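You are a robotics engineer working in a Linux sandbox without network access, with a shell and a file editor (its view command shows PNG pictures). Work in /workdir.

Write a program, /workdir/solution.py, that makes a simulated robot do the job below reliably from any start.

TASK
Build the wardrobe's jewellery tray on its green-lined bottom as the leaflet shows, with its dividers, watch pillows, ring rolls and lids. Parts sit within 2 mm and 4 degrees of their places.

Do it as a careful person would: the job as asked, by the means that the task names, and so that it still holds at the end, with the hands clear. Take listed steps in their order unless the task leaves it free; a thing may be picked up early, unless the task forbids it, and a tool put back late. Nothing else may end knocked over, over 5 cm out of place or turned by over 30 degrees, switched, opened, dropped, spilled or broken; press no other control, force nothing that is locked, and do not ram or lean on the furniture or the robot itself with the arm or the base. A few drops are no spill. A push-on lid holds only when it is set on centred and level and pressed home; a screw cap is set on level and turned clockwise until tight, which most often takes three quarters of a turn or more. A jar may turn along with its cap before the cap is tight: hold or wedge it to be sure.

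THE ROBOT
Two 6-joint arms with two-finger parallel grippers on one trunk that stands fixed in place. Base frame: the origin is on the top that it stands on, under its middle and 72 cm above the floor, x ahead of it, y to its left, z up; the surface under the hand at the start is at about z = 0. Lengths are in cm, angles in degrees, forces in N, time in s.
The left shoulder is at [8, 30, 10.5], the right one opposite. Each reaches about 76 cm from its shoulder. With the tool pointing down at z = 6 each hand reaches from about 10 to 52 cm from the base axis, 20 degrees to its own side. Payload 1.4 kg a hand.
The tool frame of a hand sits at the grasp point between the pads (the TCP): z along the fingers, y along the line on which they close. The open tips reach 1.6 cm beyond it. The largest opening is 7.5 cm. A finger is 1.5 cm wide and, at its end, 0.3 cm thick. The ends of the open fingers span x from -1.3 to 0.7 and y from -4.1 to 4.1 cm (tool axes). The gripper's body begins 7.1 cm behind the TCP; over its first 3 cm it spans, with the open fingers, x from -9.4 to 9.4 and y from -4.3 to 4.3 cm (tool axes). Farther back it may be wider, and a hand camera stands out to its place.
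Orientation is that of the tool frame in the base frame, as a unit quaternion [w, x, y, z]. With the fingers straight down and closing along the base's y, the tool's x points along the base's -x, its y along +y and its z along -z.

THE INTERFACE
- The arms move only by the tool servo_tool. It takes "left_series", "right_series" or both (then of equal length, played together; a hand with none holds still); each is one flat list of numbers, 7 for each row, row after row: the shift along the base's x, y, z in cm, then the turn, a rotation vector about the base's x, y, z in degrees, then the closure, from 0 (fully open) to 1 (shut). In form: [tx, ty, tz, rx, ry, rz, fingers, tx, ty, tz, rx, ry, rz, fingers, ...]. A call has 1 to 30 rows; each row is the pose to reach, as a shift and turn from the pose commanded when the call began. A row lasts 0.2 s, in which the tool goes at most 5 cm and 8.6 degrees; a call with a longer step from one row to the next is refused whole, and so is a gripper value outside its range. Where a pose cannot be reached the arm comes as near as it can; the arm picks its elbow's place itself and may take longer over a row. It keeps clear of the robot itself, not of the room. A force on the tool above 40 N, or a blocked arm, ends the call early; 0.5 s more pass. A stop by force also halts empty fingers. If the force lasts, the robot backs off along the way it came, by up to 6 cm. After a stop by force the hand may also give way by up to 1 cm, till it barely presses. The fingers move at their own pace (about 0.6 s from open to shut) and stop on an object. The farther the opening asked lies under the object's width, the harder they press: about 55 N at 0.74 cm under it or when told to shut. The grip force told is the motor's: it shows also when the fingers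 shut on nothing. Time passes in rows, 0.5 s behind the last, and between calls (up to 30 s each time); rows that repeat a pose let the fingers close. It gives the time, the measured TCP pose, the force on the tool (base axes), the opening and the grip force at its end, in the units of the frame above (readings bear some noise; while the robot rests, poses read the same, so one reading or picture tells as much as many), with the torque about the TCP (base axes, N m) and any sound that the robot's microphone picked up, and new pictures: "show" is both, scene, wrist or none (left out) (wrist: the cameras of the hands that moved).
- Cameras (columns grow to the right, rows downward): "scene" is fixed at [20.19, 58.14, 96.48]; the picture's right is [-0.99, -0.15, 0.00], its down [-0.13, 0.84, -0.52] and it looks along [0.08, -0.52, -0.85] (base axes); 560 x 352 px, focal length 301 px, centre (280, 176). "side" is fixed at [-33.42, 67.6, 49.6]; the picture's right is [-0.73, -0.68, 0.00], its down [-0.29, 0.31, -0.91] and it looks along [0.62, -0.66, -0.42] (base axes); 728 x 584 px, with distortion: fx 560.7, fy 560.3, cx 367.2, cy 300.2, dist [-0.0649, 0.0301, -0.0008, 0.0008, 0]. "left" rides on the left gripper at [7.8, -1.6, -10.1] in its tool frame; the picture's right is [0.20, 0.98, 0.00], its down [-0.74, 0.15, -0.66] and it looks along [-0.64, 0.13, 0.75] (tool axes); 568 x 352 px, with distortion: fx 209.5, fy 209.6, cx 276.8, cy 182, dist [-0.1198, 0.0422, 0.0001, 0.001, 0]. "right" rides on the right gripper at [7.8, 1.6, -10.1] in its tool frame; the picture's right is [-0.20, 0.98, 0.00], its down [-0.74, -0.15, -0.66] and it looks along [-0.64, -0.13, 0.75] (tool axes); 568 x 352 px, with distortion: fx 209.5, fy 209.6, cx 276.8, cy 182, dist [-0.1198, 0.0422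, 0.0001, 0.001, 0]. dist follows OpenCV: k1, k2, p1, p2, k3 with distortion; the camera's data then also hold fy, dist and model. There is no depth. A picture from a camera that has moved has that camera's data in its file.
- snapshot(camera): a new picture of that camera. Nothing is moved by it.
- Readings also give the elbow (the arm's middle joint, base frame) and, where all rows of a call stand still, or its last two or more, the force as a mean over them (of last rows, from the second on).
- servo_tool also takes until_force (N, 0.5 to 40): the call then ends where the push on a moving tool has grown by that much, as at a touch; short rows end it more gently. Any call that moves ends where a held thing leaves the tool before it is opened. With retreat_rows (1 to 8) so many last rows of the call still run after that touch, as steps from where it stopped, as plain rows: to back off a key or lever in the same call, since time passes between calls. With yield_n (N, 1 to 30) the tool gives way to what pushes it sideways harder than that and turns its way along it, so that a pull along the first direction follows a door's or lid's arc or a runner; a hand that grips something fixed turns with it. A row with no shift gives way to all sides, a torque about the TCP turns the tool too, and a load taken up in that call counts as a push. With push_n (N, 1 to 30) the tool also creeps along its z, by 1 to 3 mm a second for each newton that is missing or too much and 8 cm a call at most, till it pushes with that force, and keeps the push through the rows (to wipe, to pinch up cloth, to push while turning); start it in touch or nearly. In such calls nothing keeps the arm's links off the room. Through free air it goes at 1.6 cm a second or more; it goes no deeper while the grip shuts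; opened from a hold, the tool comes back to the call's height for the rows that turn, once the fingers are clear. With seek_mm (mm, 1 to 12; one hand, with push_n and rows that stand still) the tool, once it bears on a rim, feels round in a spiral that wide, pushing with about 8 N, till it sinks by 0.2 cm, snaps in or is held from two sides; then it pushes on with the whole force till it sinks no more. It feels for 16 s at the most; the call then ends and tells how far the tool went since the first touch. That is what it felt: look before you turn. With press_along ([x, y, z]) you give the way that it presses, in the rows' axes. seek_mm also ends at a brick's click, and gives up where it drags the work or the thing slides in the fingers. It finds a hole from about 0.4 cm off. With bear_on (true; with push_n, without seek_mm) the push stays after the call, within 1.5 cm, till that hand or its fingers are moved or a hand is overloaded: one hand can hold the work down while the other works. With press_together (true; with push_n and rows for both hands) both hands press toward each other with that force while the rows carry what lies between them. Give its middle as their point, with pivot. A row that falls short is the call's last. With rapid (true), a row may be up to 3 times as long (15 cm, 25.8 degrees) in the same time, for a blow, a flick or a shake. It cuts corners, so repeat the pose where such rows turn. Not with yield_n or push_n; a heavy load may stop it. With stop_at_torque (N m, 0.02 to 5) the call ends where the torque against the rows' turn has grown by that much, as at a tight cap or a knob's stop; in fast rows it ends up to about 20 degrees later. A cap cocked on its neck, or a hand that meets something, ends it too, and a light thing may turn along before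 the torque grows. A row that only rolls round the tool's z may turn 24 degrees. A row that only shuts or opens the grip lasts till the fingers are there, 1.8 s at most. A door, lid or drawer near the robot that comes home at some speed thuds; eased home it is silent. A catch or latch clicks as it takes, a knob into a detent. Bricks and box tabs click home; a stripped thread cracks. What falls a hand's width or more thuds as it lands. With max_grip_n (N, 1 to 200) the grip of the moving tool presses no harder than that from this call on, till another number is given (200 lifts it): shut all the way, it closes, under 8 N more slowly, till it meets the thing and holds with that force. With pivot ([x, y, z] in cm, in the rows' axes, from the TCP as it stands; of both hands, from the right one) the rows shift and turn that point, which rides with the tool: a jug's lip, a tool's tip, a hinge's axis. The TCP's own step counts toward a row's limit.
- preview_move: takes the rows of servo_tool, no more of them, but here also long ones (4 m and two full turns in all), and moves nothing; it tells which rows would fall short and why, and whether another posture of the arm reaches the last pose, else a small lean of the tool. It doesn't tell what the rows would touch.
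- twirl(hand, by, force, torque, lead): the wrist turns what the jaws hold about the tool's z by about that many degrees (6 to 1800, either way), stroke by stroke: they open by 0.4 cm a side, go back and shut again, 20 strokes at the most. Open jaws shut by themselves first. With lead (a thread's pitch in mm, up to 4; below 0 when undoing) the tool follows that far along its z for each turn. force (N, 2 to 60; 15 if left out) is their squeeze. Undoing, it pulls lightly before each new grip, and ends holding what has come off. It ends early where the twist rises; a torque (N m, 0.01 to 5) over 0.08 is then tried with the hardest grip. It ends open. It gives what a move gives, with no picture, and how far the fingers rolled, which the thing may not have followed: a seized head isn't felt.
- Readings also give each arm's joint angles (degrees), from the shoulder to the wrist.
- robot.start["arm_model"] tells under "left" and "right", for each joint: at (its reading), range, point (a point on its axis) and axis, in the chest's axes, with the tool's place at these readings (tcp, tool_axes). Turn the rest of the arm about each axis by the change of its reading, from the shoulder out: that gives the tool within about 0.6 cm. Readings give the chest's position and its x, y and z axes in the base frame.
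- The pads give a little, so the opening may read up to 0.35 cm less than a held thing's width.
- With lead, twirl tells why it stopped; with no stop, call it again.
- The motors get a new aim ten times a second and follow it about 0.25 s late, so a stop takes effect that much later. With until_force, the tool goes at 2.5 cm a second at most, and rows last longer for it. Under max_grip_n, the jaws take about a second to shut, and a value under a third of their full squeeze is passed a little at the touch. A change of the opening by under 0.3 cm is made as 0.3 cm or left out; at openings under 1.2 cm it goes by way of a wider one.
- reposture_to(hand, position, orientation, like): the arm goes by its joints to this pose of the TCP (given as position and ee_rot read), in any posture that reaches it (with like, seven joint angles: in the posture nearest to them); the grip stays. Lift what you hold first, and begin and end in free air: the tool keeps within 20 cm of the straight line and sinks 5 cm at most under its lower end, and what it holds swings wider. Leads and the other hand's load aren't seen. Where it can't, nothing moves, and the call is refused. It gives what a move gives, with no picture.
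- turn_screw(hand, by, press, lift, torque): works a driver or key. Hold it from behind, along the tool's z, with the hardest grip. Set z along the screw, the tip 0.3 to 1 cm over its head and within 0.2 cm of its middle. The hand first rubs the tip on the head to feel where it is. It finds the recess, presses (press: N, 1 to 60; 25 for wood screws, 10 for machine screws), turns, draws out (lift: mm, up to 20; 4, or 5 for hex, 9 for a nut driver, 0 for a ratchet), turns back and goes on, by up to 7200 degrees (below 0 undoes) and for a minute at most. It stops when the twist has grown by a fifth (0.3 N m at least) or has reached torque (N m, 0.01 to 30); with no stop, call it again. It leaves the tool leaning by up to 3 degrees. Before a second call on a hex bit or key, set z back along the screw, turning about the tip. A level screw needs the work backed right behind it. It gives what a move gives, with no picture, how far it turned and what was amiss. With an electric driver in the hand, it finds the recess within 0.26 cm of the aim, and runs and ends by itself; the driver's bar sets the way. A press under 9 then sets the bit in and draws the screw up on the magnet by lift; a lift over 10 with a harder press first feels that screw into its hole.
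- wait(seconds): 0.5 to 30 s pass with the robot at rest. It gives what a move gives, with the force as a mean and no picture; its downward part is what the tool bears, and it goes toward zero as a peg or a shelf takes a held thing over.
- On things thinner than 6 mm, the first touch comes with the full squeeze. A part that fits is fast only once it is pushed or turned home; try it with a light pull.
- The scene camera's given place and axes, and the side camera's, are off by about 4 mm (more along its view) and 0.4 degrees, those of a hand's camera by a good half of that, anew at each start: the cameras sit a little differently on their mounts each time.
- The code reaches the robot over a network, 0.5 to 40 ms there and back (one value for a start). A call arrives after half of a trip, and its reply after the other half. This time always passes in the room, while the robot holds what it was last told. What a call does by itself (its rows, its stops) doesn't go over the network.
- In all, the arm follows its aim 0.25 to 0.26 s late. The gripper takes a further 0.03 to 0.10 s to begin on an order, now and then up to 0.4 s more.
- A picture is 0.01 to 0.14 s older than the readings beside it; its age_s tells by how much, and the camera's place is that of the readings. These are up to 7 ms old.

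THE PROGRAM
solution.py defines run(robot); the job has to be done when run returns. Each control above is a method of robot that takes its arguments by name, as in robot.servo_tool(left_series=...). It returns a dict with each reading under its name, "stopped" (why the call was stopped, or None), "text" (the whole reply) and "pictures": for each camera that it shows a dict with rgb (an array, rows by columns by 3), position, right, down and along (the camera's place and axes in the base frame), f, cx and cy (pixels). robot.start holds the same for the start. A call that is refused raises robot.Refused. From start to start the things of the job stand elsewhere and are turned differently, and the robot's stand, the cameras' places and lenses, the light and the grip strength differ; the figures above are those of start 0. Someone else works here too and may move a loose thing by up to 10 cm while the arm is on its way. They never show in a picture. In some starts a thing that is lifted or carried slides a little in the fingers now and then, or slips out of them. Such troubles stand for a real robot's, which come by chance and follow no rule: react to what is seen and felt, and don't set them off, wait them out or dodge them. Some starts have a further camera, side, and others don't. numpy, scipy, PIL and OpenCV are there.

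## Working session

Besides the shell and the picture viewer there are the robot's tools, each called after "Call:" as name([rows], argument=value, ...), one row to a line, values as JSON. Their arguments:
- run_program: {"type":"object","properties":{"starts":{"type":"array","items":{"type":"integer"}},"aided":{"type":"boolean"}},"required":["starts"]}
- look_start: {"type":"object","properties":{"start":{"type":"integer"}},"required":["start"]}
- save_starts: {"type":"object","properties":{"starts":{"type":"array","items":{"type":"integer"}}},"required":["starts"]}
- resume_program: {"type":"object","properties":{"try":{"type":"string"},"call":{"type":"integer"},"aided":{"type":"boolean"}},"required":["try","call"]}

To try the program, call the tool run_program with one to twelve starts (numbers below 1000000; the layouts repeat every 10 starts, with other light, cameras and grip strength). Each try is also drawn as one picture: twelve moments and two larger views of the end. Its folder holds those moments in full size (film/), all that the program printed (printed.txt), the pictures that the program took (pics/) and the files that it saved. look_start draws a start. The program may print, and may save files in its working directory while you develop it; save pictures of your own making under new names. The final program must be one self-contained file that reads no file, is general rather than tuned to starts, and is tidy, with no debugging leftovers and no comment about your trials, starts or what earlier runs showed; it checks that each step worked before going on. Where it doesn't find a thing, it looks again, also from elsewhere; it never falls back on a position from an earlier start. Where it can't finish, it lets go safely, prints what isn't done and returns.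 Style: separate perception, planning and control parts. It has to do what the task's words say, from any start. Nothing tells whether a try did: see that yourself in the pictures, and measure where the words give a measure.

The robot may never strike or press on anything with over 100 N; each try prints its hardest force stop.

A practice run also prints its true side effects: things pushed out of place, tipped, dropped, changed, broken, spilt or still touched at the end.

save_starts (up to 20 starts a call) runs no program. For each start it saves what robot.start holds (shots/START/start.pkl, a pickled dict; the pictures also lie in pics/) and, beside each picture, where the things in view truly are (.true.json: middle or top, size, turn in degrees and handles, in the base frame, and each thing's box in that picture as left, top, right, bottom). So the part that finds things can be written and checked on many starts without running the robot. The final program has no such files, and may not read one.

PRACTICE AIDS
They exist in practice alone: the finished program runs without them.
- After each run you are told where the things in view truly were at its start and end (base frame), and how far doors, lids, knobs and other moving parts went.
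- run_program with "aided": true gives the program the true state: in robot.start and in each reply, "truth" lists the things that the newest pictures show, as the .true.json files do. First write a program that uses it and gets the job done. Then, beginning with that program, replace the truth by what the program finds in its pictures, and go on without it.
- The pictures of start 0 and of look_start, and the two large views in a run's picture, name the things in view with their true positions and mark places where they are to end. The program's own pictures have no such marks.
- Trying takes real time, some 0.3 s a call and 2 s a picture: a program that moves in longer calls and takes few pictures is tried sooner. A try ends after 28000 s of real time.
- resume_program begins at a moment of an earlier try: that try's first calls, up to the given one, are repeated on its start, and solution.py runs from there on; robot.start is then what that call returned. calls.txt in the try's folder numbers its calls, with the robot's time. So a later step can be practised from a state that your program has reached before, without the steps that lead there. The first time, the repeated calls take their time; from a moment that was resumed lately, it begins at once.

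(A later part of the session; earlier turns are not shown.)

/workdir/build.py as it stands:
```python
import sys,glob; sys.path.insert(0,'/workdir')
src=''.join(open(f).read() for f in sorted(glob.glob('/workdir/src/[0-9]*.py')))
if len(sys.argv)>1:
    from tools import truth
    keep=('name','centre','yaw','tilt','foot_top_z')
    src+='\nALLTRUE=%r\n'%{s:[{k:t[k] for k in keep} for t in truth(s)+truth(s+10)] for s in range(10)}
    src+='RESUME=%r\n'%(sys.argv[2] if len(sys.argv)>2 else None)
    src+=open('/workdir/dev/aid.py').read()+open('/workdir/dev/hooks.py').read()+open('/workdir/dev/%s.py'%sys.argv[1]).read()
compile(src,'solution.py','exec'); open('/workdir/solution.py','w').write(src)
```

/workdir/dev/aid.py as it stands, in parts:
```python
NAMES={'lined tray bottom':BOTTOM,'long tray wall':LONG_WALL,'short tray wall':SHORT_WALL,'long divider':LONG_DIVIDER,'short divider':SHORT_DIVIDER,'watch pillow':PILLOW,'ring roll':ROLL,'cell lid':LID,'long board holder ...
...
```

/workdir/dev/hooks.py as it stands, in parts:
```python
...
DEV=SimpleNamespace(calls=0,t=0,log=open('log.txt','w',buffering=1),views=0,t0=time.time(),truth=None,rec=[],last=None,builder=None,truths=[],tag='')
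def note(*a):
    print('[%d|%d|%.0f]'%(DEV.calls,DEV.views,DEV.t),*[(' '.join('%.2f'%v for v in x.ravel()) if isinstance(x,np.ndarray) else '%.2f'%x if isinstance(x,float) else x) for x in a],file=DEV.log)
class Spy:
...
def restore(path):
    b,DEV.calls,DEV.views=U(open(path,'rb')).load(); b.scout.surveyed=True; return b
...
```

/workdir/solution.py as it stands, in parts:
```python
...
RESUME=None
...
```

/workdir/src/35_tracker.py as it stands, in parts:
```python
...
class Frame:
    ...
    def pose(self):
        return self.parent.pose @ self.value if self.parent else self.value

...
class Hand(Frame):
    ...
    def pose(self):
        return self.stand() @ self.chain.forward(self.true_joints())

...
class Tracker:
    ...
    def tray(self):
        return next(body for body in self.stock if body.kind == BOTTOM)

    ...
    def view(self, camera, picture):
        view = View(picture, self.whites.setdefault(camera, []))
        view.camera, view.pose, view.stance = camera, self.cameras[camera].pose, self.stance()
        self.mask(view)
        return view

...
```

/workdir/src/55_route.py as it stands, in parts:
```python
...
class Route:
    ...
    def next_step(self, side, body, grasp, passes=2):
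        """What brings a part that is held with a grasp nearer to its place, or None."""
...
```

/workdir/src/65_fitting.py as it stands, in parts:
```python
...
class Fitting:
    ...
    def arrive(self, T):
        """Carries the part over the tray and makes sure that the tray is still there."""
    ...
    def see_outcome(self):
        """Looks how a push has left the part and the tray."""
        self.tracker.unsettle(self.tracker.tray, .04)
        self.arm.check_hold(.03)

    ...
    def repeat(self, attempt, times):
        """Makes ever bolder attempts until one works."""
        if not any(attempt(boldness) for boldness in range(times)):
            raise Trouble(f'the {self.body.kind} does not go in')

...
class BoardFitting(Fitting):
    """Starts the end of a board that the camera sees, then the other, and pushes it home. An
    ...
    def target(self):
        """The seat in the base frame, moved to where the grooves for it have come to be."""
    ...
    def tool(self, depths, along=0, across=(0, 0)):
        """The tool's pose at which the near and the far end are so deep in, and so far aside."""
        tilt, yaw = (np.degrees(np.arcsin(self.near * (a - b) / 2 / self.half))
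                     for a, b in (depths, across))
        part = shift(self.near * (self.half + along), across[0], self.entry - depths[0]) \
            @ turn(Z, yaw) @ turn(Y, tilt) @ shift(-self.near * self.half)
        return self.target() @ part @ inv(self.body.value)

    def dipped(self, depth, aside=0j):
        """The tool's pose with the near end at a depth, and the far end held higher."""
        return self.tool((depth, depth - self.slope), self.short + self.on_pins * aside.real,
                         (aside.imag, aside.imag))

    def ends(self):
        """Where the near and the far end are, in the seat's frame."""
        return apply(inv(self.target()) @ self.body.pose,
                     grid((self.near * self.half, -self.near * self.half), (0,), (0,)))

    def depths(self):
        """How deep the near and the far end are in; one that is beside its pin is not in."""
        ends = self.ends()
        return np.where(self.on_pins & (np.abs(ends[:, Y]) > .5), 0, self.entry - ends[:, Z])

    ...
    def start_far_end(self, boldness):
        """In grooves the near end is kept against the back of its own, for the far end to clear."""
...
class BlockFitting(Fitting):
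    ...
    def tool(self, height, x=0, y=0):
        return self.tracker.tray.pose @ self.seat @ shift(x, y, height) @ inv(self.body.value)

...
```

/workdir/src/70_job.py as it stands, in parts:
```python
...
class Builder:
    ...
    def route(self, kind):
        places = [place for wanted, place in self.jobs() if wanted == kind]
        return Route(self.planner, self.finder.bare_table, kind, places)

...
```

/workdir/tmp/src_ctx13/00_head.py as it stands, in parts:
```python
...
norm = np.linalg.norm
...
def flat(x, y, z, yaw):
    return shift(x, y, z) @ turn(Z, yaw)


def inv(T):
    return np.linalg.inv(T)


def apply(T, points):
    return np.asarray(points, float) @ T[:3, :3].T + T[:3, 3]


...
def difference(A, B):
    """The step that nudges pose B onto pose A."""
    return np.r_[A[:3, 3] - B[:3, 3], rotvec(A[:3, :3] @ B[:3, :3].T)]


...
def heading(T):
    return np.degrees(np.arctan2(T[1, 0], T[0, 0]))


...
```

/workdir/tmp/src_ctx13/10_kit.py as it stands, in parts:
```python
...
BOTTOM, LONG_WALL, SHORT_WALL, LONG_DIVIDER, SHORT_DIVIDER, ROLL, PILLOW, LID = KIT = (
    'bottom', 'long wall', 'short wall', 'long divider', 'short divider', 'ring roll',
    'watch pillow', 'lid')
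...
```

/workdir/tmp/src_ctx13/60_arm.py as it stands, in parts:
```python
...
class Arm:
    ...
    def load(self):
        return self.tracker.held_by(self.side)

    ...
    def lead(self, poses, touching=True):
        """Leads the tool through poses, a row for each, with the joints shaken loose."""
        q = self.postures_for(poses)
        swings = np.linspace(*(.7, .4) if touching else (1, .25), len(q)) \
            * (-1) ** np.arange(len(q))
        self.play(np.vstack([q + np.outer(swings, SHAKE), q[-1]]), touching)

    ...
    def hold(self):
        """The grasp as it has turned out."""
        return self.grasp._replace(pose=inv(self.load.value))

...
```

```bash
cd /workdir; cat src/10_kit.py; python dev/v.py 042_start169 23 24 28 31
```

```text
# ======================================================================================
# Models: the kit
# ======================================================================================

TABLE, WALNUT, GREEN, PINE, RED, CREAM, BRASS, UNKNOWN = range(8)


class Solid:
    """A convex piece of one material; a smooth one has no edges but its outline."""

    def __init__(self, cloud, material, smooth=False):
        hull = ConvexHull(cloud)
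        self.material, self.smooth = material, smooth
        self.cloud = hull.points[hull.vertices]
        self.planes = np.unique(hull.equations.round(5), axis=0)
        self.low, self.high = self.cloud.min(0), self.cloud.max(0)

    def distance(self, points):
        """How far points are outside a box or a wedge; below zero inside."""
        beyond = points @ self.planes[:, :3].T + self.planes[:, 3]
        return norm(np.maximum(beyond, 0), axis=-1) + np.minimum(beyond.max(-1), 0)


def box(x, y, z, material):
    """A box from three ranges; a single number is a size about the origin."""
    return Solid(grid(*[(-r / 2, r / 2) if np.isscalar(r) else r for r in (x, y, z)]), material)


def peg(x, y, rings, material):
    angles = np.linspace(0, 2 * np.pi, 16, endpoint=False)
    return Solid([(x + r * np.cos(a), y + r * np.sin(a), z) for r, z in rings for a in angles],
                 material, smooth=True)


def cushion(size, radius, material):
    corner = np.array([v for v in grid(*[(0, .42, 1)] * 3) if v.max() == 1])
    corner = np.array(size) / 2 - radius + radius * corner / norm(corner, axis=1)[:, None]
    cloud = np.vstack([corner * signs for signs in grid(*[(-1, 1)] * 3)])
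    return Solid(cloud + (0, 0, size[Z] / 2), material, smooth=True)


def between_cuts(length, cuts):
    """What is left of a length after cuts (middle, width) on both sides of its middle."""
    ends = sorted(s * middle + e * width / 2 for middle, width in cuts
                  for s in (-1, 1) for e in (-1, 1))
    ends = [-length / 2, *ends, length / 2]
    return list(zip(ends[::2], ends[1::2]))


class Shape:
    """Solids that form one thing, and fewer that bound it for the arms to keep clear of."""

    def __init__(self, solids, bounds=None):
        self.solids = solids
        self.low = np.min([s.low for s in solids], 0)
        self.high = np.max([s.high for s in solids], 0)
        self.size, self.middle = self.high - self.low, (self.high + self.low) / 2
        self.bounds = bounds or [box(*zip(self.low, self.high), UNKNOWN)]

    def distance(self, points):
        return np.min([bound.distance(points) for bound in self.bounds], 0)

    @cached_property
    def edges(self, spacing=.3):
        """Rows of point and step along those edges that the joined boxes still have."""
        boxes = [s for s in self.solids if len(s.cloud) == 8 and s.material != UNKNOWN]
        rows = [np.zeros((0, 6))]
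        for solid, axis, corner in itertools.product(boxes, range(3), grid((0, 1), (0, 1))):
            size, across = solid.high - solid.low, [(axis + 1) % 3, (axis + 2) % 3]
            if size[axis] < .2:
                continue
            count = max(2, int(size[axis] / spacing))
            step = np.eye(3)[axis] * size[axis] / count
            points = solid.low + np.outer(np.arange(count) + .5, step)
            points[:, across] += corner * size[across]
            around = np.full((4, count), -1)
            for materials, side in zip(around, ((-1, -1), (1, -1), (1, 1), (-1, 1))):
                probe = points.copy()
                probe[:, across] += .004 * np.array(side)
                for other in boxes:
                    materials[((probe > other.low) & (probe < other.high)).all(1)] = other.material
            a, b, c, d = around
            level = ((a == b) & (c == d)) | ((a == d) & (b == c))
            rows.append(np.c_[points, np.tile(step, (count, 1))][~level & (around.min(0) < 0)])
        return np.unique(np.vstack(rows).round(4), axis=0)

    def corners(self):
        return grid(*zip(self.low, self.high))

    @cached_property
    def skin(self):
        """Points on the edges of the bounding box."""
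        corners = self.corners()
        return np.vstack([np.linspace(a, b, 2 + int(norm(a - b) / 1.2))
                          for a, b in itertools.combinations(corners, 2) if (a != b).sum() == 1])


def wall(length, thickness, grooves):
    back, cut, front = -thickness / 2, thickness / 2 - .4, thickness / 2
    return [box(length, (back, cut), (0, 4.5), WALNUT)] + \
        [box(x, (cut, front), (0, 4.5), WALNUT) for x in between_cuts(length, grooves)]


def divider(length, notch_at, whole, notched):
    return [box(length, .6, whole, PINE)] + \
        [box(x, .6, notched, PINE) for x in between_cuts(length, [(notch_at, .68)])]


SLOTS, SLOT_FLOOR = (-6.75, -2.25, 2.25, 6.75), .9


def holder(length):
    """A plate with two combs; the boards stand in them along its x."""
    rails = [sorted(s * np.array([length / 2 - 2.3, length / 2 - .8])) for s in (-1, 1)]
    teeth = between_cuts(17.5, [(y, 1) for y in SLOTS if y > 0])
    plate = box(length, 17.5, (0, .6), PINE)
    return Shape([plate] + [box(x, 17.5, (.6, .9), PINE) for x in rails]
                 + [box(x, y, (.9, 2.1), PINE) for x in rails for y in teeth],
                 bounds=[plate] + [box(x, 17.5, (.6, 2.1), PINE) for x in rails])


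FLOOR, WALL_TOP, DIVIDER_TOP = .9, 5.4, 4.5     # heights in the tray's frame
PINS = grid((-8.5, 8.5), (-8.9, 8.9), (FLOOR + .9,))


def lined_bottom():
    plate, lining = box(27, 19, (0, FLOOR), WALNUT), box(23.7, 16.5, (FLOOR, FLOOR + .04), GREEN)
    pins = [peg(x, y, [(.3, FLOOR), (.3, top - .15), (.18, top)], PINE) for x, y, top in PINS]
    return Shape([plate, lining] + pins,
                 bounds=[plate] + [box(*zip(pin.low, pin.high), PINE) for pin in pins])


BOTTOM, LONG_WALL, SHORT_WALL, LONG_DIVIDER, SHORT_DIVIDER, ROLL, PILLOW, LID = KIT = (
    'bottom', 'long wall', 'short wall', 'long divider', 'short divider', 'ring roll',
    'watch pillow', 'lid')
LONG_HOLDER, SHORT_HOLDER = HOLDERS = 'long holder', 'short holder'
LEAFLET = 'leaflet'
BOARDS = (LONG_WALL, SHORT_WALL, LONG_DIVIDER, SHORT_DIVIDER)
IN_GROOVES = (SHORT_WALL, LONG_DIVIDER, SHORT_DIVIDER)
CUSHIONS = (ROLL, PILLOW)
HELD_IN = dict(zip(BOARDS, HOLDERS * 2))

# Each origin is under the thing's middle; x is along its length and grooves face +y.
SHAPES = {kind: Shape(solids) for kind, solids in {
    LONG_WALL: wall(27, 1.2, [(12.4, 1.08), (4.2, .68)]),
    SHORT_WALL: wall(17.32, 1, [(2.9, .68)]),
    LONG_DIVIDER: divider(24.52, 4.2, (0, 1.8), (1.8, 3.6)),
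    SHORT_DIVIDER: divider(17.32, 2.9, (1.8, 3.6), (0, 1.8)),
    ROLL: [cushion((7.6, 2.5, 3.2), .83, RED)],
    PILLOW: [cushion((7.2, 5, 3.8), 1.1, CREAM)],
    LID: [box(7.66, 4.95, (0, .6), WALNUT), box(8.3, 4.95, (.6, 1), WALNUT),
          peg(0, 0, [(.6, 1), (.6, 2.6)], BRASS)],
}.items()}
EASEL = [Solid([(x, y, z) for x in (-21, 21) for y, z in ((-11.75, 0), (11.75, 0), (8, 23.6),
                                                          (11.75, 23.6))], UNKNOWN)]
SHAPES.update({BOTTOM: lined_bottom(), LONG_HOLDER: holder(20), SHORT_HOLDER: holder(14),
               LEAFLET: Shape(EASEL, EASEL)})


def marks(*groups):
    return np.vstack([np.c_[grid(*where), np.tile(normal, (len(grid(*where)), 1))]
                      for *where, normal in groups])


# Points in the grooves, notches and holes that tell which way round a board is, each with the
# normal of its face.
MARKS = {
    LONG_WALL: marks(((-12.4, -4.2, 4.2, 12.4), (.6,), (.7, 2.2, 3.8), (0, 1, 0)),
                     ((-12.4, -4.2, 4.2, 12.4), (.42,), (4.5,), (0, 0, 1)),
                     ((-12.4, -4.2, 4.2, 12.4), (.42,), (0,), (0, 0, -1)),
                     ((-8.5, 8.5), (-.1, 0, .1), (0,), (0, 0, -1))),
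    SHORT_WALL: marks(((-2.9, 2.9), (.5,), (.7, 2.2, 3.8), (0, 1, 0)),
                      ((-2.9, 2.9), (.32,), (4.5,), (0, 0, 1)),
                      ((-2.9, 2.9), (.32,), (0,), (0, 0, -1))),
    LONG_DIVIDER: marks(*[((-4.2, 4.2), (.3 * s,), (2.4, 3), (0, s, 0)) for s in (-1, 1)]),
    SHORT_DIVIDER: marks(*[((-2.9, 2.9), (.3 * s,), (.6, 1.2), (0, s, 0)) for s in (-1, 1)]),
}


def pair(x, y, z, yaw):
    return [flat(x, y, z, yaw), flat(-x, -y, z, yaw + 180)]


# The places in the tray's frame, in the leaflet's order.
PLACES = {
    LONG_WALL: pair(0, -8.9, FLOOR, 0),
    SHORT_WALL: pair(12.4, 0, FLOOR, 90),
    LONG_DIVIDER: pair(0, -2.9, FLOOR, 0),
    SHORT_DIVIDER: pair(4.2, 0, FLOOR, 90),
    ROLL: pair(0, -1.28, FLOOR, 0),
    PILLOW: pair(8.2, 0, FLOOR, 0),
    LID: pair(0, -5.75, DIVIDER_TOP - .6, 0),
}

# How far above its place a part first meets the tray.
ENTRY = {LONG_WALL: .9, SHORT_WALL: 4.5, LONG_DIVIDER: 4.5, SHORT_DIVIDER: 4.5,
         ROLL: 3.6, PILLOW: 4.5, LID: 1.5}


def seats(kind, places):
    """The poses that a part may have in some places; a wall has its grooves inward."""
    ways = [np.eye(4)] if kind in (LONG_WALL, SHORT_WALL) else [np.eye(4), HALF_TURN]
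    return [place @ way for place in places for way in ways]


def seat_of(kind, T):
    """The seat in which a part lies, going by its pose in the tray's frame, or None. A board
    may still stand high in it, and where its ends are does not show if they are in grooves."""
    corners, slack = SHAPES[kind].corners(), .7 if kind in CUSHIONS else .35
    for seat in seats(kind, PLACES[kind]):
        errors = apply(inv(seat) @ T, corners) - corners
        errors[:, X] -= errors[:, X].clip(-1, 1) * (kind in IN_GROOVES)
        errors[:, Z] -= errors[:, Z].clip(-.3, .8 * ENTRY[kind] * (kind in BOARDS))
        if norm(errors, axis=1).max() < slack:
            return seat
    return None


def rise(kind, T, seat):
    """How far the highest corner of a part's underside is above a seat."""
    return apply(inv(seat) @ T, SHAPES[kind].corners()[::2])[:, Z].max()
```

View /workdir/tmp/a.png

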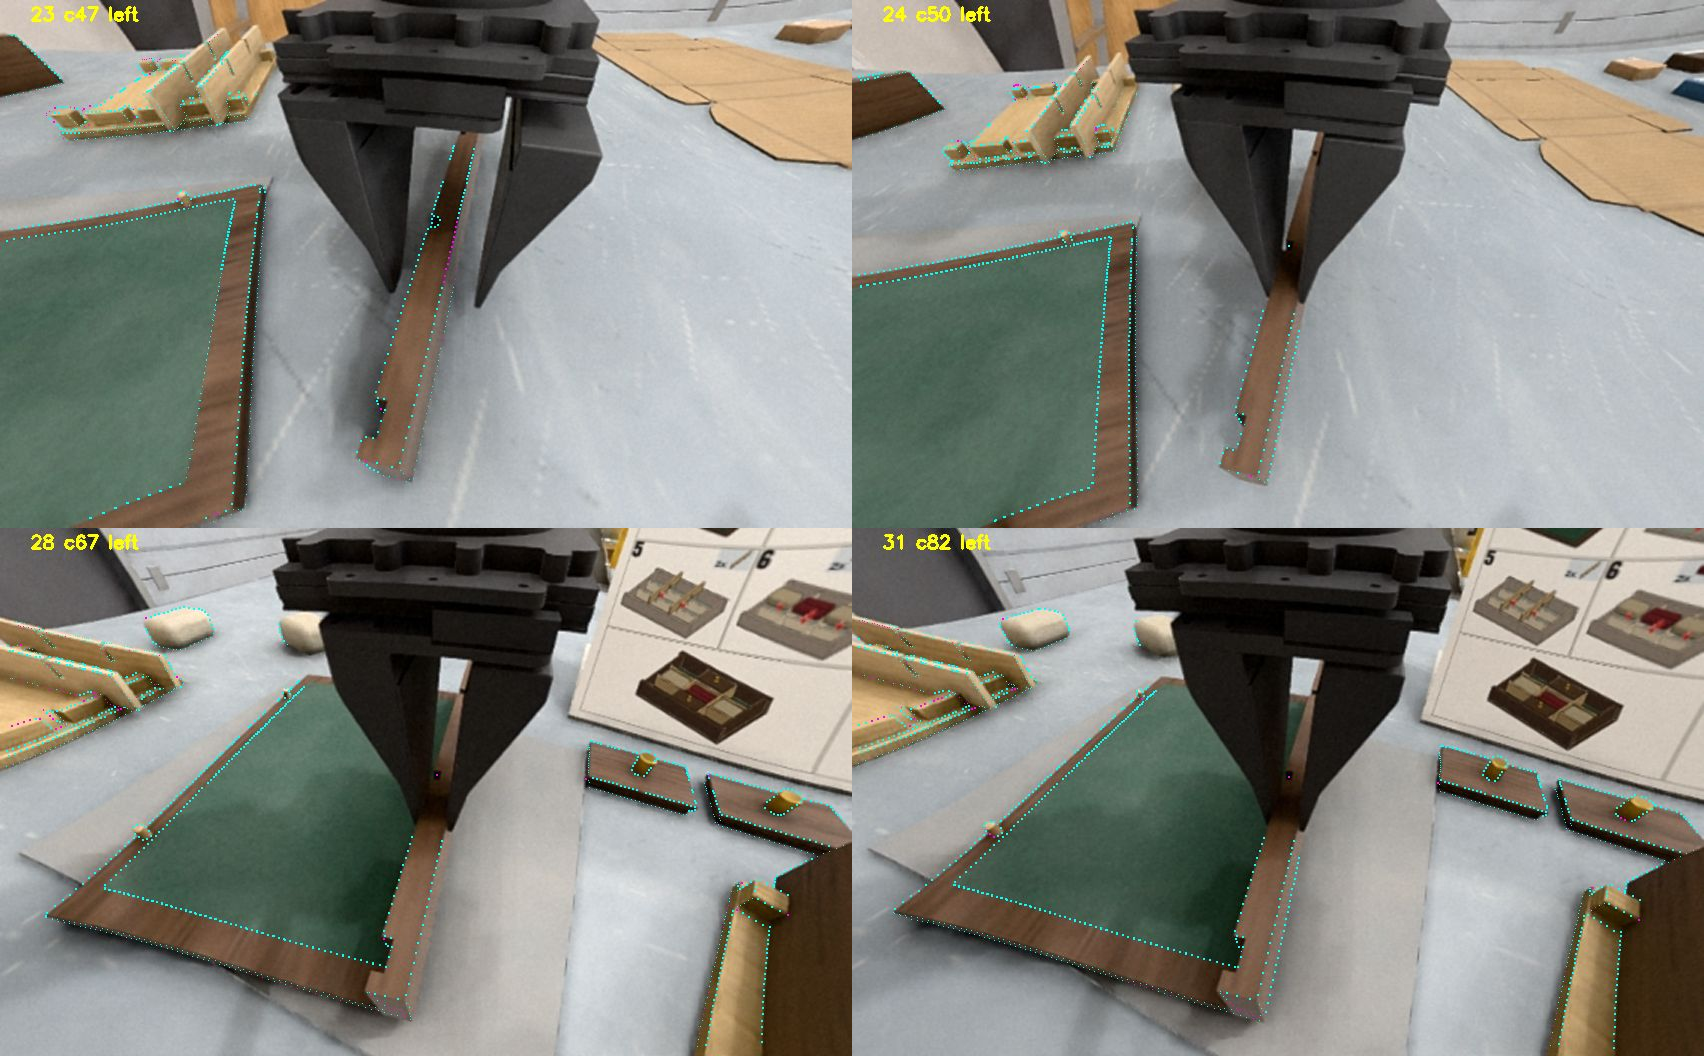

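```bash
cd /workdir; cat > dev/t76.py <<'E'
import pickle,numpy as np,glob,re,sys
def rel(t,b):
    a=np.radians(b['yaw']); d=np.array(t['centre'])-b['centre']
    return np.array([d[0]*np.cos(a)+d[1]*np.sin(a),-d[0]*np.sin(a)+d[1]*np.cos(a),d[2]+1.2])
out=[]
for f in sorted(glob.glob('runs/03[3-9]*/truths.pkl')+glob.glob('runs/04*/truths.pkl')):
    T=pickle.load(open(f,'rb')); groups=[]; last=None
    for c,tag,cam,tr in T:
        if tag!=last and tag=='fit long wall': groups.append([])
        last=tag
        if tag=='fit long wall' and cam in('left','right'):
            b=[t for t in tr if t['name'].startswith('lined tray')]
            if not b: continue
            ws=[rel(t,b[0]) for t in tr if t['name']=='long tray wall']
            ws=[w for w in ws if abs(w[0])<2 and abs(abs(w[1])-8.9)<1 and 3.3<w[2]<6.5]
            if ws: groups[-1].append((c,max(ws,key=lambda w:w[2])))
    log=open(f.replace('truths.pkl','log.txt')).read()
    for g in groups:
        hov=[w for c,w in g if w[2]>4.7]; 
        if len(hov)<2 or not g: continue
        seat=g[-1][1]
        n=len([m for m in re.finditer(r'\[(\d+)\|.*start_near_end',log) if g[0][0]<=int(m.group(1))<=g[-1][0]])
        w=hov[min(len(hov)-1,2)] if len(hov)<4 else hov[2]
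        out.append((w[0]-seat[0],w[1]-seat[1],n)); 
        if n>1: print(f[5:18],g[0][0],np.round(out[-1],2))
out=np.array(out); print(len(out),out.std(0),np.percentile(np.abs(out),(50,90,97,100),axis=0))
E
python dev/t76.py; grep -h "start_near_end\|TAKE" runs/04[12]*/log.txt | awk '/TAKE/{k=$3" "$4} /start_near_end/{c[k" b"$3" "$NF]++} END{for(i in c) print i,c[i]}' | sort;  grep -h "start_far_end\|TAKE" runs/04[12]*/log.txt runs/036*/log.txt | awk '/TAKE/{k=$3" "$4} /start_far_end/{c[k" b"$3" "$NF]++} END{for(i in c) print i,c[i]}' | sort
```

```text
033_start110/ 137 [ 0.2 17.8  9. ]
033_start116/ 178 [ 0.  17.5 10. ]
033_start116/ 297 [ 0.  17.8 10. ]
033_start116/ 416 [-0.2 17.8 10. ]
033_start116/ 533 [0.  0.1 5. ]
036_start131/ 92 [ 0.5  -0.03  2.  ]
036_start133/ 35 [ 0.3  -0.09  2.  ]
036_start136/ 39 [-0.2 -0.1  2. ]
036_start139/ 54 [-0.48  0.19  3.  ]
038_start140/ 65 [ 0.14 17.93  8.  ]
041_start156/ 39 [-0.1 -0.1  2. ]
041_start159/ 54 [-0.2   0.03  2.  ]
042_start169/ 54 [-0.39  0.07  6.  ]
78 [ 0.22023801 10.33999024  2.1568965 ] [[ 0.19449231  0.11033014  1.        ]
 [ 0.39402893 17.90518657  2.3       ]
 [ 0.41590903 17.95400831  9.69      ]
 [ 0.49878203 18.00423948 10.        ]]
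long divider b0 ok 45
long wall b0 AGAIN 3
long wall b0 ok 38
long wall b1 AGAIN 1
long wall b1 ok 2
long wall b2 AGAIN 1
long wall b3 AGAIN 1
long wall b4 AGAIN 1
short divider b0 AGAIN 1
short divider b0 ok 37
short divider b1 ok 1
short wall b0 ok 40
long divider b0 AGAIN 8
long divider b0 ok 56
long divider b1 AGAIN 5
long divider b1 ok 3
long divider b2 AGAIN 4
long divider b2 ok 1
long divider b3 AGAIN 3
long divider b3 ok 1
long wall b0 AGAIN 1
long wall b0 ok 59
long wall b1 AGAIN 1
long wall b2 ok 1
short divider b0 ok 58
short wall b0 AGAIN 1
short wall b0 ok 59
short wall b1 ok 1
```

```bash
cd /workdir; cat > dev/run_far.py <<'E'
VERBOSE=False
def true_rel(f):
    b=[t for t in DEV.truth if NAMES.get(t['name'])==BOTTOM][0]
    t=min((t for t in DEV.truth if NAMES.get(t['name'])==f.body.kind),key=lambda t:norm(np.array(t['centre'])-f.body.middle))
    T=flat(*b['centre'][:2],b['centre'][2]-.9,heading(f.tracker.tray.pose))
    return np.r_[apply(inv(f.seat)@inv(T),t['centre']),(t['yaw']-b['yaw']+90)%180-90,t['tilt']]
def report(f,*a):
    f.arm.view()
    note('EXP',*a,'near',f.near,'ends',f.ends()[0]-(f.near*f.half,0,f.entry),'|',f.ends()[1]+(f.near*f.half,0,-f.entry),'mid',apply(inv(f.tracker.tray.pose@f.seat),f.body.middle),'true',true_rel(f),'F',np.array(DEV.last[f.arm.side+'_wrist_force']))
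def run(robot):
    DEV.robot=robot=Spy(robot)
    try:
        b=restore(RESUME); arm=next(a for a in b.arms.values() if a.load)
        step=b.route(arm.load.kind).next_step(arm.side,arm.load,arm.hold())
        note('EXP hold',inv(arm.load.value)[:3,3],inv(arm.load.value)[:3,Z])
        f=BoardFitting(arm,step.pose); f.arrive(f.dipped(-1.3))
        note('EXP target',difference(inv(f.tracker.tray.pose)@f.target(),f.seat))
        f.repeat(f.start_near_end,5); report(f,'near in')
        for d in (-.6,-.3,0,.4):
            f.arm.lead([f.tool((1,d),.3)]*8); report(f,'down',d)
        for s in (.2,.4,.6,.8,.4,0,-.2,-.4,-.6,-.8,0):
            f.arm.lead([f.tool((1,.5),.3,(0,s))]*8); report(f,'aside',s)
            if f.depths()[1]>.35: break
        for bold in range(3):
            f.arm.lead([f.tool((1,-.6),0)]*10); f.see_outcome(); report(f,'up')
            ok=f.start_far_end(bold); report(f,'far',bold,ok)
    except Exception: note('CRASH',traceback.format_exc()[-1200:]); print('CRASH')
E
python build.py run_far /workdir/runs/042_start166/cp/0462.pkl; ls runs/042_start166; grep -n "^46[0-4]\b\|^ *46[0-4]" runs/042_start166/calls.txt | cut -c1-150
```

```text
calls.txt
cp
film
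film.png
log.txt
pics
printed.txt
solution.py
v
460:460 1184.3 s servo_tool
461:461 1186.7 s servo_tool
462:462 1186.7 s snapshot
463:463 1193.2 s servo_tool
464:464 1196.4 s servo_tool
```

Call:
resume_program(try="042_start166", call=462, aided=true)

```text
start 166: the program ran to its end; ended at 1195 s after 1 calls; force stops 0; side effects: jewel long2 is still touched; picture: runs/043_start166/film.png
truly, at the start (base frame, cm): lined tray bottom middle [33.1, 22.5, 1.2], turned -90.0 degrees; long tray wall middle [4.0, 63.7, 0.6], turned -107.0 degrees; short tray wall middle [18.2, -0.2, 3.2], turned -162.0 degrees; long divider middle [17.1, 53.4, 2.7], turned -113.0 degrees; short divider middle [20.9, -8.8, 2.7], turned 18.0 degrees; watch pillow middle [51.7, 55.1, 1.9], turned 94.0 degrees; ring roll middle [7.6, 14.4, 1.6], turned -151.0 degrees; cell lid middle [44.7, 2.5, 1.3], turned -92.0 degrees; long tray wall middle [13.0, 55.2, 3.2], turned 67.0 degrees; short tray wall middle [19.6, -4.5, 3.2], turned 18.0 degrees; long divider middle [21.3, 51.7, 2.7], turned -113.0 degrees; short divider middle [22.3, -13.1, 2.7], turned 18.0 degrees; watch pillow middle [49.8, 42.2, 1.9], turned 2.0 degrees; ring roll middle [40.4, -23.4, 1.6], turned -69.0 degrees; cell lid middle [36.0, -8.7, 1.3], turned -77.0 degrees; short board holder middle [20.2, -6.7, 1.1], turned -72.0 degrees
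truly, at the end (base frame, cm): lined tray bottom middle [33.1, 22.6, 1.2], turned -90.0 degrees; long tray wall middle [42.0, 22.6, 3.5], turned 90.0 degrees; short tray wall middle [33.2, 35.1, 3.5], turned 180.0 degrees; long divider middle [30.3, 22.6, 3.0], turned 90.0 degrees; short divider middle [20.9, -8.8, 2.7], turned 18.0 degrees; watch pillow middle [51.7, 55.1, 1.9], turned 94.0 degrees; ring roll middle [7.3, 14.5, 1.6], turned -146.0 degrees; cell lid middle [44.7, 2.5, 1.3], turned -92.0 degrees; long tray wall middle [24.2, 22.7, 3.5], turned -90.0 degrees; short tray wall middle [33.1, 10.2, 3.5], turned 0.0 degrees; long divider middle [49.6, 13.5, 16.9], turned 82.0 degrees; short divider middle [22.3, -13.1, 2.7], turned 18.0 degrees; watch pillow middle [49.8, 42.2, 1.9], turned 2.0 degrees; ring roll middle [40.4, -23.4, 1.6], turned -69.0 degrees; cell lid middle [36.0, -8.7, 1.3], turned -77.0 degrees; leaflet middle [63.0, -2.5, 11.8], turned -94.0 degrees
CRASH
```

```bash
cd /workdir; cat runs/043_start166/log.txt | cut -c1-250 | tail -30; cat src/55_route.py
```

```text
[462|176|0] EXP hold 8.57 0.00 3.23 -0.49 0.00 -0.87
[463|176|1195] REPLY None | right hand out of reach, approached as far as the arm can: row 17 (row 17: the arm would meet the other arm; short by 2.0 cm and 3.0 degrees)
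[463|176|1195] TROUBLE the right arm was stopped: out of reach
[463|176|1195] CRASH Traceback (most recent call last):
  File "solution.py", line 3099, in run
    f=BoardFitting(arm,step.pose); f.arrive(f.dipped(-1.3))
                                   ~~~~~~~~^^^^^^^^^^^^^^^^
  File "solution.py", line 2993, in g
    r=f(s,*a,**k)
  File "solution.py", line 2285, in arrive
    self.arm.travel_over(T, (2, 1))
    ~~~~~~~~~~~~~~~~~~~~^^^^^^^^^^^
  File "solution.py", line 2154, in travel_over
    self.travel(self.postures_for(self.planner.highest(self.side, T, heights)))
    ~~~~~~~~~~~^^^^^^^^^^^^^^^^^^^^^^^^^^^^^^^^^^^^^^^^^^^^^^^^^^^^^^^^^^^^^^^^
  File "solution.py", line 2150, in travel
    self.play(way[stops])
    ~~~~~~~~~^^^^^^^^^^^^
  File "solution.py", line 2124, in play
    raise Trouble(f'the {self.side} arm was stopped: '
                  f'{reply["stopped"] or "out of reach"}')
<run_path>.Trouble: the right arm was stopped: out of reach



# ======================================================================================
# Planning: how a part gets to its place
# ======================================================================================

# A way to hold a part: the tool's pose in the part's frame, the part's width there, the
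# opening on the way in, how far back the tips clear the part, its use and how unwelcome it is.
Grasp = namedtuple('Grasp', 'pose width opening depth use cost')
FIT, STAND, PASS = 'fit', 'stand', 'pass'       # the most that can be done with a part so held

# What to do next with a held part: FIT it in a seat, STAND it at a pose on the table, or PASS
# it at a pose in the air to the other hand, which takes it with a grasp.
Step = namedtuple('Step', 'action pose grasp', defaults=[None])

# Where a board is held to be fitted, and how unwelcome that is. The hand's camera should see the
# end that goes in first.
MAKESHIFT = 9       # a cost that is only accepted when there is no other way
FITTING_OFFSETS = {LONG_WALL: ((6.4, 0), (8.5, .8), (4.5, 2 * MAKESHIFT), (2.5, 2 * MAKESHIFT + 1)),
                   SHORT_WALL: ((1.6, 0), (4, .8)), LONG_DIVIDER: ((6.2, 0), (8.5, .8)),
                   SHORT_DIVIDER: ((1.3, 0), (0, .8), (5.6, 1.6))}
RELEASE = {ROLL: 2.2, PILLOW: 1.9}      # how far above its place a cushion is let go
EASY_REACH = 28     # the distance from its base at which an arm has most ways to take a part


def face_grasps(kind, face, width, bite, use, offsets, yaws=(0, 180), leans=(0,)):
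    """Grasps whose tips reach so far past a face, which is a pose with its z outward. The
    offsets along the face come with their costs."""
    grasps, hand = [], LINK_BALLS[LINK_BALLS[:, 0] == 6]
    opening = min(width + (2 if kind in CUSHIONS else 2.4), FULL_OPENING)
    tilts = (0, -10, 10, -20, 20, -30, 30, -40) + (40, -50) * (use != FIT)
    for yaw, (offset, cost), lean, tilt in itertools.product(yaws, offsets, leans, tilts):
        T = face @ turn(Z, yaw) @ shift(offset, 0, -bite) @ turn(X, lean) \
            @ shift(z=FINGERTIP * (bite > 1)) @ turn(Y, tilt) @ shift(z=FINGERTIP * (bite <= 1)) \
            @ turn(X, 180)
        if (SHAPES[kind].distance(apply(T, hand[:, 1:4])) > hand[:, 4] + .4).all():
            grasps.append(Grasp(T, width, opening, bite + .9, use,
                                cost + abs(tilt) / 12 + abs(lean) / 3 + .3 * (yaw % 90 > 0)))
    return grasps


@cache
def top_grasps(kind, use):
    """Grasps from above, to fit a part or to stand it elsewhere."""
    length, width, height = SHAPES[kind].size
    top, leans = shift(z=height), (0,) if use == FIT else (0, -8, 8, -16, 16, -25, 25)
    if kind == LID:
        return face_grasps(kind, top, 1.2, 1.4, use, [(0, 0)], range(0, 360, 30), leans)
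    if kind in CUSHIONS:
        offsets = [(0, 0)] + [(-2, 3), (2, 3)] * (use != FIT)
        return face_grasps(kind, top, width, 1.7 if kind == ROLL else 1.95, use, offsets,
                           leans=leans)
    offsets = FITTING_OFFSETS[kind] if use == FIT else \
        [(x, abs(x) / 6) for x in (0, 1.5, -1.5, 6.2, -6.2, 10.5, -10.5) if abs(x) < length / 2 - 2]
    return face_grasps(kind, top, width, 2.05, use, offsets, leans=leans)


@cache
def tumbled_grasps(kind):
    """Grasps on a part that lies on its side or on its top."""
    length, width, height = SHAPES[kind].size
    offsets = [(x, abs(abs(x) - 4.5) / 6)
               for x in (0, 2, -2, 4.5, -4.5, 8, -8) if abs(x) < length / 2 - 1]
    grasps = face_grasps(kind, turn(X, 180), width, .95 if kind == LID else 2, PASS, offsets)
    for angle in (90, -90) * (kind != LID):
        side = shift(z=height / 2) @ turn(X, angle) @ shift(z=width / 2)
        grasps += face_grasps(kind, side, height, min(width - .12, 1.9), PASS, offsets)
    return grasps


def squared(grasp):
    """A grasp as it is once the pads have turned a thin part square to themselves."""
    if grasp.width > 2:
        return grasp
    closing = grasp.pose[:3, Y]
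    axis = np.eye(3)[np.abs(closing).argmax()] * np.sign(closing[np.abs(closing).argmax()])
    return grasp._replace(
        pose=nudge(grasp.pose, np.r_[0, 0, 0, np.degrees(np.cross(closing, axis))]))


def in_slot(body):
    return body.kind in BOARDS and body.pose[Z, Z] > .95 and body.pose[Z, 3] > .5


def visits(T, grasp):
    """The tool's poses in taking a part from poses T: on it, drawn back, and lifting it."""
    tool = T @ grasp.pose
    return np.stack([tool, tool @ shift(z=-grasp.depth), shift(z=2.2) @ tool], -3)


class Route:
    """Plans how parts of one kind get to some places in the tray."""

    def __init__(self, planner, bare_table, kind, places, least=LIMIT_MARGIN + .5):
        self.planner, self.tracker, self.bare_table = planner, planner.tracker, bare_table
        self.kind, self.shape, self.least = kind, SHAPES[kind], least
        self.seats = seats(kind, places)

    def fittings(self, side, grasps):
        """Yields (grasp, seat) for the grasps with which an arm can fill a place, each costed for
        that too, the best first."""
        heights, done = (RELEASE.get(self.kind, 0), ENTRY[self.kind], ENTRY[self.kind] + 1.3), set()
        parts = np.array([[self.tracker.tray.pose @ shift(z=h) @ seat for h in heights]
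                          for seat in self.seats])
        dips = turn(Y, (0, 0, -5 * (self.kind in BOARDS)))
        tools = np.concatenate([parts @ grasp.pose @ dips for grasp in grasps])
        costs = np.repeat([grasp.cost for grasp in grasps], len(parts))
        for cost, i, q in self.planner.ranked(side, tools, costs, self.least):
            grasp, seat = divmod(i, len(parts))
            if grasp not in done and (self.planner.gaps(side, q, grasps[grasp].width + .8)
                                      > (.8, -.4 if self.kind in CUSHIONS else .1, 0, 1)).all():
                done.add(grasp)
                yield grasps[grasp]._replace(cost=cost), self.seats[seat]

    def is_open(self):
        """Whether an arm reaches one of the places."""
        return any(next(self.fittings(side, top_grasps(self.kind, FIT)), None) for side in SIDES)

    @cached_property
    def fitting(self):
        """For each arm the grasps that are worth using to fit a part."""
        found = {side: [grasp for grasp, _ in self.fittings(side, top_grasps(self.kind, FIT))]
                 for side in SIDES}
        best = min((grasp.cost for side in SIDES for grasp in found[side]), default=0)
        return {side: [g for g in found[side] if g.cost < best + MAKESHIFT] for side in SIDES}

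    def picks(self, side, body, T, grasps, room=.3, elbow_room=1):
        """Yields the grasps, with their costs, by which an arm can take a part from pose T."""
        grasps = [grasp for grasp in grasps if (T @ grasp.pose)[Z, Z] < -.5]
        tools = np.array([visits(T, grasp) for grasp in grasps])
        for cost, i, q in self.planner.ranked(side, tools,
                                              np.array([grasp.cost for grasp in grasps])):
            opening, *closing = np.linspace(grasps[i].opening, grasps[i].width, 4, endpoint=False)
            swept = np.vstack([finger_points(narrower) for narrower in closing])
            gaps = self.planner.gaps(side, q, opening, swept, (body,)).min(0)
            if (gaps > (.8, room, -.6, elbow_room)).all():
                yield grasps[i]._replace(cost=cost + 2 * max(0, 1 - gaps[3]))

    def any_grasps(self, _, body):
        grasps = top_grasps(self.kind, STAND) + tumbled_grasps(self.kind)
        return [g for g in grasps if not in_slot(body) or abs(g.pose[Z, Y]) < .1 or g.use == PASS]

    def options(self, bodies, grasps_of, whim, count, *rooms):
        """Some (side, part, grasp) to take a part by, the best first. A whim varies the order."""
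        found = [(grasp.cost + whim * self.planner.rng.random(), side, body, grasp)
                 for body in bodies for side in SIDES for grasp in itertools.islice(
                     self.picks(side, body, body.pose, grasps_of(side, body), *rooms), count)]
        return [option[1:] for option in sorted(found, key=lambda option: option[0])]

    def choices(self, bodies, whim):
        """Yields the (side, part, grasp) from which there is a way to a place."""
        for demands in ((5, .3, 1), (8, -.1, 1), (20, -.1, -3)):
            yield from self.options(bodies, lambda side, _: self.fitting[side], whim, *demands)
            for side, body, grasp in self.options(bodies, self.any_grasps, whim, *demands):
                if self.next_step(side, body, squared(grasp)):
                    yield side, body, grasp

    def makeshifts(self, bodies, whim):
        """Yields the (side, part, grasp) by which a part can at least be laid elsewhere."""
        for rooms in ((.3, 1), (-.1, -3)):
            yield from self.options(bodies, self.any_grasps, whim, 5, *rooms)

    def next_step(self, side, body, grasp, passes=2):
        """What brings a part that is held with a grasp nearer to its place, or None."""
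        if grasp.use == FIT:
            for _, seat in self.fittings(side, [grasp]):
                return Step(FIT, seat)
        if grasp.use != PASS and (spot := self.spot(side, body, grasp)) is not None:
            return Step(STAND, spot)
        taker = other_side(side)
        for grasps in (self.fitting[taker], top_grasps(self.kind, STAND)) if passes else ():
            for offer, taken in itertools.islice(self.hand_overs(side, body, grasp, grasps), 3):
                if self.next_step(taker, body, taken, passes - 1):
                    return Step(PASS, offer, taken)
        return None

    def free_spots(self, body, rest=np.eye(4)):
        """A resting pose slid and turned to where the table is bare and nothing else is near, and
        how unwelcome each spot is."""
        x, y, yaw = np.random.default_rng(0).uniform((4, -60, -180), (58, 60, 180), (6000, 3)).T
        spots = turn(Z, yaw) @ rest
        spots[:, :2, 3] += np.c_[x, y]
        outline = apply_each(spots, self.shape.skin[apply(rest, self.shape.skin)[:, Z] < .01])
        on_table = cell_values(self.bare_table, outline).all(1)
        room = self.planner.distance(outline[on_table] + (0, 0, .4), (body,)).min(1)
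        spots, room = spots[on_table][room > 1.5], room[room > 1.5]
        return spots, 6 / np.minimum(room, 6) + np.maximum(0, 15 - spots[:, X, 3]) / 4

    def reached_spots(self, side, body, grasp, spots, costs):
        """Yields the spots where an arm can set a held part down, the best first."""
        for _, i, q in self.planner.ranked(side, visits(spots, grasp), costs)[:40]:
            gaps = self.planner.gaps(side, q, grasp.opening, skip=(body,))
            if (gaps > (1.2, .8, -.6, 1.5)).all():
                yield spots[i]

    def spot(self, side, body, grasp):
        """Where an arm can stand a part so that it can be taken again to be fitted, or None."""
        spots, costs = self.free_spots(body)
        taking = np.full(len(spots), np.inf)
        for taker in SIDES:
            for other in self.fitting[taker][:24]:
                margin = self.planner.reach(taker, shift(z=3) @ spots @ other.pose)[1]
                cost = np.where(margin > 6, other.cost + 12 / margin.clip(1), np.inf)
                taking = np.minimum(taking, cost)
        usable = np.isfinite(taking)
        for spot in self.reached_spots(side, body, grasp, spots[usable], (costs + taking)[usable]):
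            if any(next(self.picks(taker, body, spot, self.fitting[taker], .8), None)
                   for taker in SIDES):
                return spot
        return None

    def any_spot(self, side, body, grasp, former):
        """Where an arm can set a part down well within its reach, or None. A part that is not
        held from above is laid as in its former pose."""
        ways = [rest @ way for rest in rests(self.kind) for way in ways_round(self.shape)]
        rest = max(ways, key=lambda T: T[Z, :3] @ former[Z, :3]) if grasp.use == PASS else ways[0]
        spots, costs = self.free_spots(body, rest)
        away = norm((spots[:, :3, 3] - self.tracker.hands[side].chain.base)[:, :2], axis=1)
        costs += np.abs(away - EASY_REACH) / 5 + self.planner.rng.random(len(spots))
        return next(self.reached_spots(side, body, grasp, spots, costs), None)

    def hand_overs(self, side, body, grasp, grasps):
        """Yields (pose, grasp) for where an arm can offer a part, and how the other can take it."""
        taker, planner = other_side(side), self.planner
        grasps = [g for g in grasps if abs(g.pose[Z, Y]) < .1 and (
            self.kind == LID
            or abs(g.pose[X, 3] - grasp.pose[X, 3]) > min(5.5, self.shape.size[X] / 4))]
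        offers = np.array([flat(x, y, z, yaw) @ turn(X, roll) @ turn(Y, pitch)
                           for x, y, z, yaw, roll, pitch in np.random.default_rng(0).uniform(
                               (18, -14, 11, -180, -100, -20), (40, 14, 24, 180, 100, 20),
                               (3000, 6))])

        def both_ends(T):
            return np.stack([T, T @ shift(z=-5)], -3)

        given = planner.ranked(side, both_ends(offers @ grasp.pose), 0, 8)[:150] if grasps else []
        options = [(cost + more, i, q, k, q2) for cost, i, q in given
                   for more, k, q2 in planner.ranked(
                       taker, both_ends(offers[i] @ np.array([g.pose for g in grasps])),
                       np.array([g.cost for g in grasps]), 8)[:8]]
        done = set()
        for _, i, q, k, q2 in sorted(options, key=lambda option: option[0])[:400]:
            giver = np.vstack([np.c_[planner.balls(side, posture, grasp.opening)] for posture in q])
            arm = apply(inv(offers[i]), self.tracker.hands[taker].balls_at(q2[0]))
            if k not in done and (self.shape.distance(arm) - BALL_RADII).min() > .4 \
                    and planner.gaps(taker, q2, grasps[k].opening, None, (body,),
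                                     giver).min() > 1.5 \
                    and planner.gaps(side, q, grasp.opening,
                                     apply(inv(grasp.pose), self.shape.skin), (body,)).min() > 3:
                done.add(k)
                yield offers[i], grasps[k]


RUN_UP = 1.2     # how far behind a part the fingers are set to shove it


def shoves(body, way):
    """The ways to set the shut fingers behind a part, told as grasps."""
    skin, across = apply(body.pose, body.shape.skin), np.degrees(np.arctan2(way[Y], way[X])) + 90
    x, y, _ = body.middle - (((body.middle - skin) @ way).max() + RUN_UP) * way
    tips = inv(body.pose) @ flat(x, y, max(0, skin[:, Z].min()) + .25, across)
    return [grasp._replace(opening=0)
            for grasp in face_grasps(body.kind, tips, 0, 0, STAND, [(0, 0)], leans=(0, -15, 15))]


def plan_shove(route, table, bodies):
    """The (side, part, grasp, step) by which shut fingers can shove a part that leaves no room to
    take it, if possible to where there is room; or None."""
    planner, options = route.planner, []
    for body, length, angle in itertools.product(bodies, (3, 5.5, 8), range(0, 360, 90)):
        way = turn(Z, heading(body.pose) + angle)[:3, X]
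        passed = np.array([pose(x * way) @ body.pose for x in np.linspace(0, length, 5)])
        swept = apply_each(passed, body.shape.skin)
        room = planner.distance(swept, (body,)).min(1)
        if room.min() > min(0, room[0]) - .3 and cell_values(table, swept).all():
            free = any(next(route.picks(side, body, passed[-1], route.any_grasps(side, body), .8),
                            None) for side in SIDES)
            away = min(norm(passed[-1, :2, 3] - base[:2]) for base in planner.tracker.bases)
            cost = length + abs(away - EASY_REACH) / 3 + 20 * (not free) + planner.rng.random()
            options.append((cost, body, way, length + RUN_UP))
    for _, body, way, length in sorted(options, key=lambda option: option[0]):
        for side in SIDES:
            for grasp in route.picks(side, body, body.pose, shoves(body, way)):
                if all(next(route.picks(side, body, pose(x * way) @ body.pose, [grasp], -.1), None)
                       for x in np.linspace(1, length, 7)):
                    return side, body, grasp, length * way
    return None


# How to pull the tray by a step: an arm takes a fitted wall with a grasp, once some loose parts
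# are out of the way.
Pull = namedtuple('Pull', 'side wall grasp step in_way')


def plan_pull(planner, table, jobs, movable):
    """The shortest pull that brings the places of some (kind, place) well within reach and has
    only movable parts in its way, or None."""
    tracker, tray = planner.tracker, planner.tracker.tray
    home, parts = tray.value, list(filter(tray.includes, tracker.bodies))
    for step in sorted(grid(np.arange(-16, 9, 1.5), np.arange(-15, 16, 1.5), (0,)), key=norm)[1:]:
        swept = apply(home, tray.shape.skin) + np.linspace(.2, 1, 5)[:, None, None] * step
        if planner.distance(swept, parts + movable).min() < .8 \
                or not cell_values(table, swept).all():
            continue
        tray.value = pose(step) @ home
        blocked = next((i for i, (kind, place) in enumerate(jobs)
                        if not Route(planner, None, kind, [place], 9).is_open()), None)
        tray.value = home
        if blocked is not None:
            jobs = [jobs[blocked]] + jobs[:blocked] + jobs[blocked + 1:]
            continue
        in_way = [b for b in movable if b.shape.distance(apply(inv(b.pose), swept)).min() < .8]
        options = []
        for wall, side in itertools.product(parts, SIDES):
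            grasps = top_grasps(wall.kind, STAND) if wall.kind in (LONG_WALL, SHORT_WALL) else []
            grasps = [g._replace(cost=g.cost + norm(np.cross((wall.pose @ g.pose - home)[:3, 3],
                                                             step)[Z]) / norm(step))
                      for g in grasps if abs(g.pose[Z, Y]) < .1
                      and planner.reach(side, pose(1.2 * step) @ wall.pose @ g.pose)[1] > 5]
            picks = Route(planner, None, wall.kind, []).picks(side, wall, wall.pose, grasps)
            options += [Pull(side, wall, grasp, step, in_way)
                        for grasp in itertools.islice(picks, 1)]
        if options:
            return min(options, key=lambda pull: pull.grasp.cost)
    return None
```

```bash
cd /workdir; sed -i 's/^        step=b.route(arm.load.kind)/        b.arms[other_side(arm.side)].park(); step=b.route(arm.load.kind)/' dev/run_far.py; python build.py run_far /workdir/runs/042_start166/cp/0462.pkl
```

```text
(no output)
```

Call:
resume_program(try="042_start166", call=462, aided=true)

```text
start 166: the program ran to its end; ended at 1297 s after 61 calls; force stops 0; side effects: jewel long2 is still touched; picture: runs/044_start166/film.png
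truly, at the start (base frame, cm): lined tray bottom middle [33.1, 22.5, 1.2], turned -90.0 degrees; long tray wall middle [4.0, 63.7, 0.6], turned -107.0 degrees; short tray wall middle [18.2, -0.2, 3.2], turned -162.0 degrees; long divider middle [17.1, 53.4, 2.7], turned -113.0 degrees; short divider middle [20.9, -8.8, 2.7], turned 18.0 degrees; watch pillow middle [51.7, 55.1, 1.9], turned 94.0 degrees; ring roll middle [7.6, 14.4, 1.6], turned -151.0 degrees; cell lid middle [44.7, 2.5, 1.3], turned -92.0 degrees; long tray wall middle [13.0, 55.2, 3.2], turned 67.0 degrees; short tray wall middle [19.6, -4.5, 3.2], turned 18.0 degrees; long divider middle [21.3, 51.7, 2.7], turned -113.0 degrees; short divider middle [22.3, -13.1, 2.7], turned 18.0 degrees; watch pillow middle [49.8, 42.2, 1.9], turned 2.0 degrees; ring roll middle [40.4, -23.4, 1.6], turned -69.0 degrees; cell lid middle [36.0, -8.7, 1.3], turned -77.0 degrees; short board holder middle [20.2, -6.7, 1.1], turned -72.0 degrees
truly, at the end (base frame, cm): lined tray bottom middle [33.1, 22.6, 1.2], turned -90.0 degrees; long tray wall middle [42.0, 22.5, 3.5], turned 90.0 degrees; short tray wall middle [33.1, 35.0, 3.5], turned 180.0 degrees; long divider middle [30.2, 22.6, 3.0], turned 90.0 degrees; short divider middle [20.9, -8.8, 2.7], turned 18.0 degrees; watch pillow middle [51.7, 55.1, 1.9], turned 94.0 degrees; ring roll middle [7.3, 14.5, 1.6], turned -146.0 degrees; cell lid middle [44.7, 2.5, 1.3], turned -92.0 degrees; long tray wall middle [24.2, 22.6, 3.5], turned -90.0 degrees; short tray wall middle [33.1, 10.2, 3.5], turned 0.0 degrees; long divider middle [36.0, 23.1, 7.1], turned 90.0 degrees; short divider middle [22.3, -13.1, 2.7], turned 18.0 degrees; watch pillow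 middle [49.8, 42.2, 1.9], turned 2.0 degrees; ring roll middle [40.4, -23.4, 1.6], turned -69.0 degrees; cell lid middle [36.0, -8.7, 1.3], turned -77.0 degrees; long board holder middle [15.5, 54.2, 1.1], turned -114.0 degrees
```

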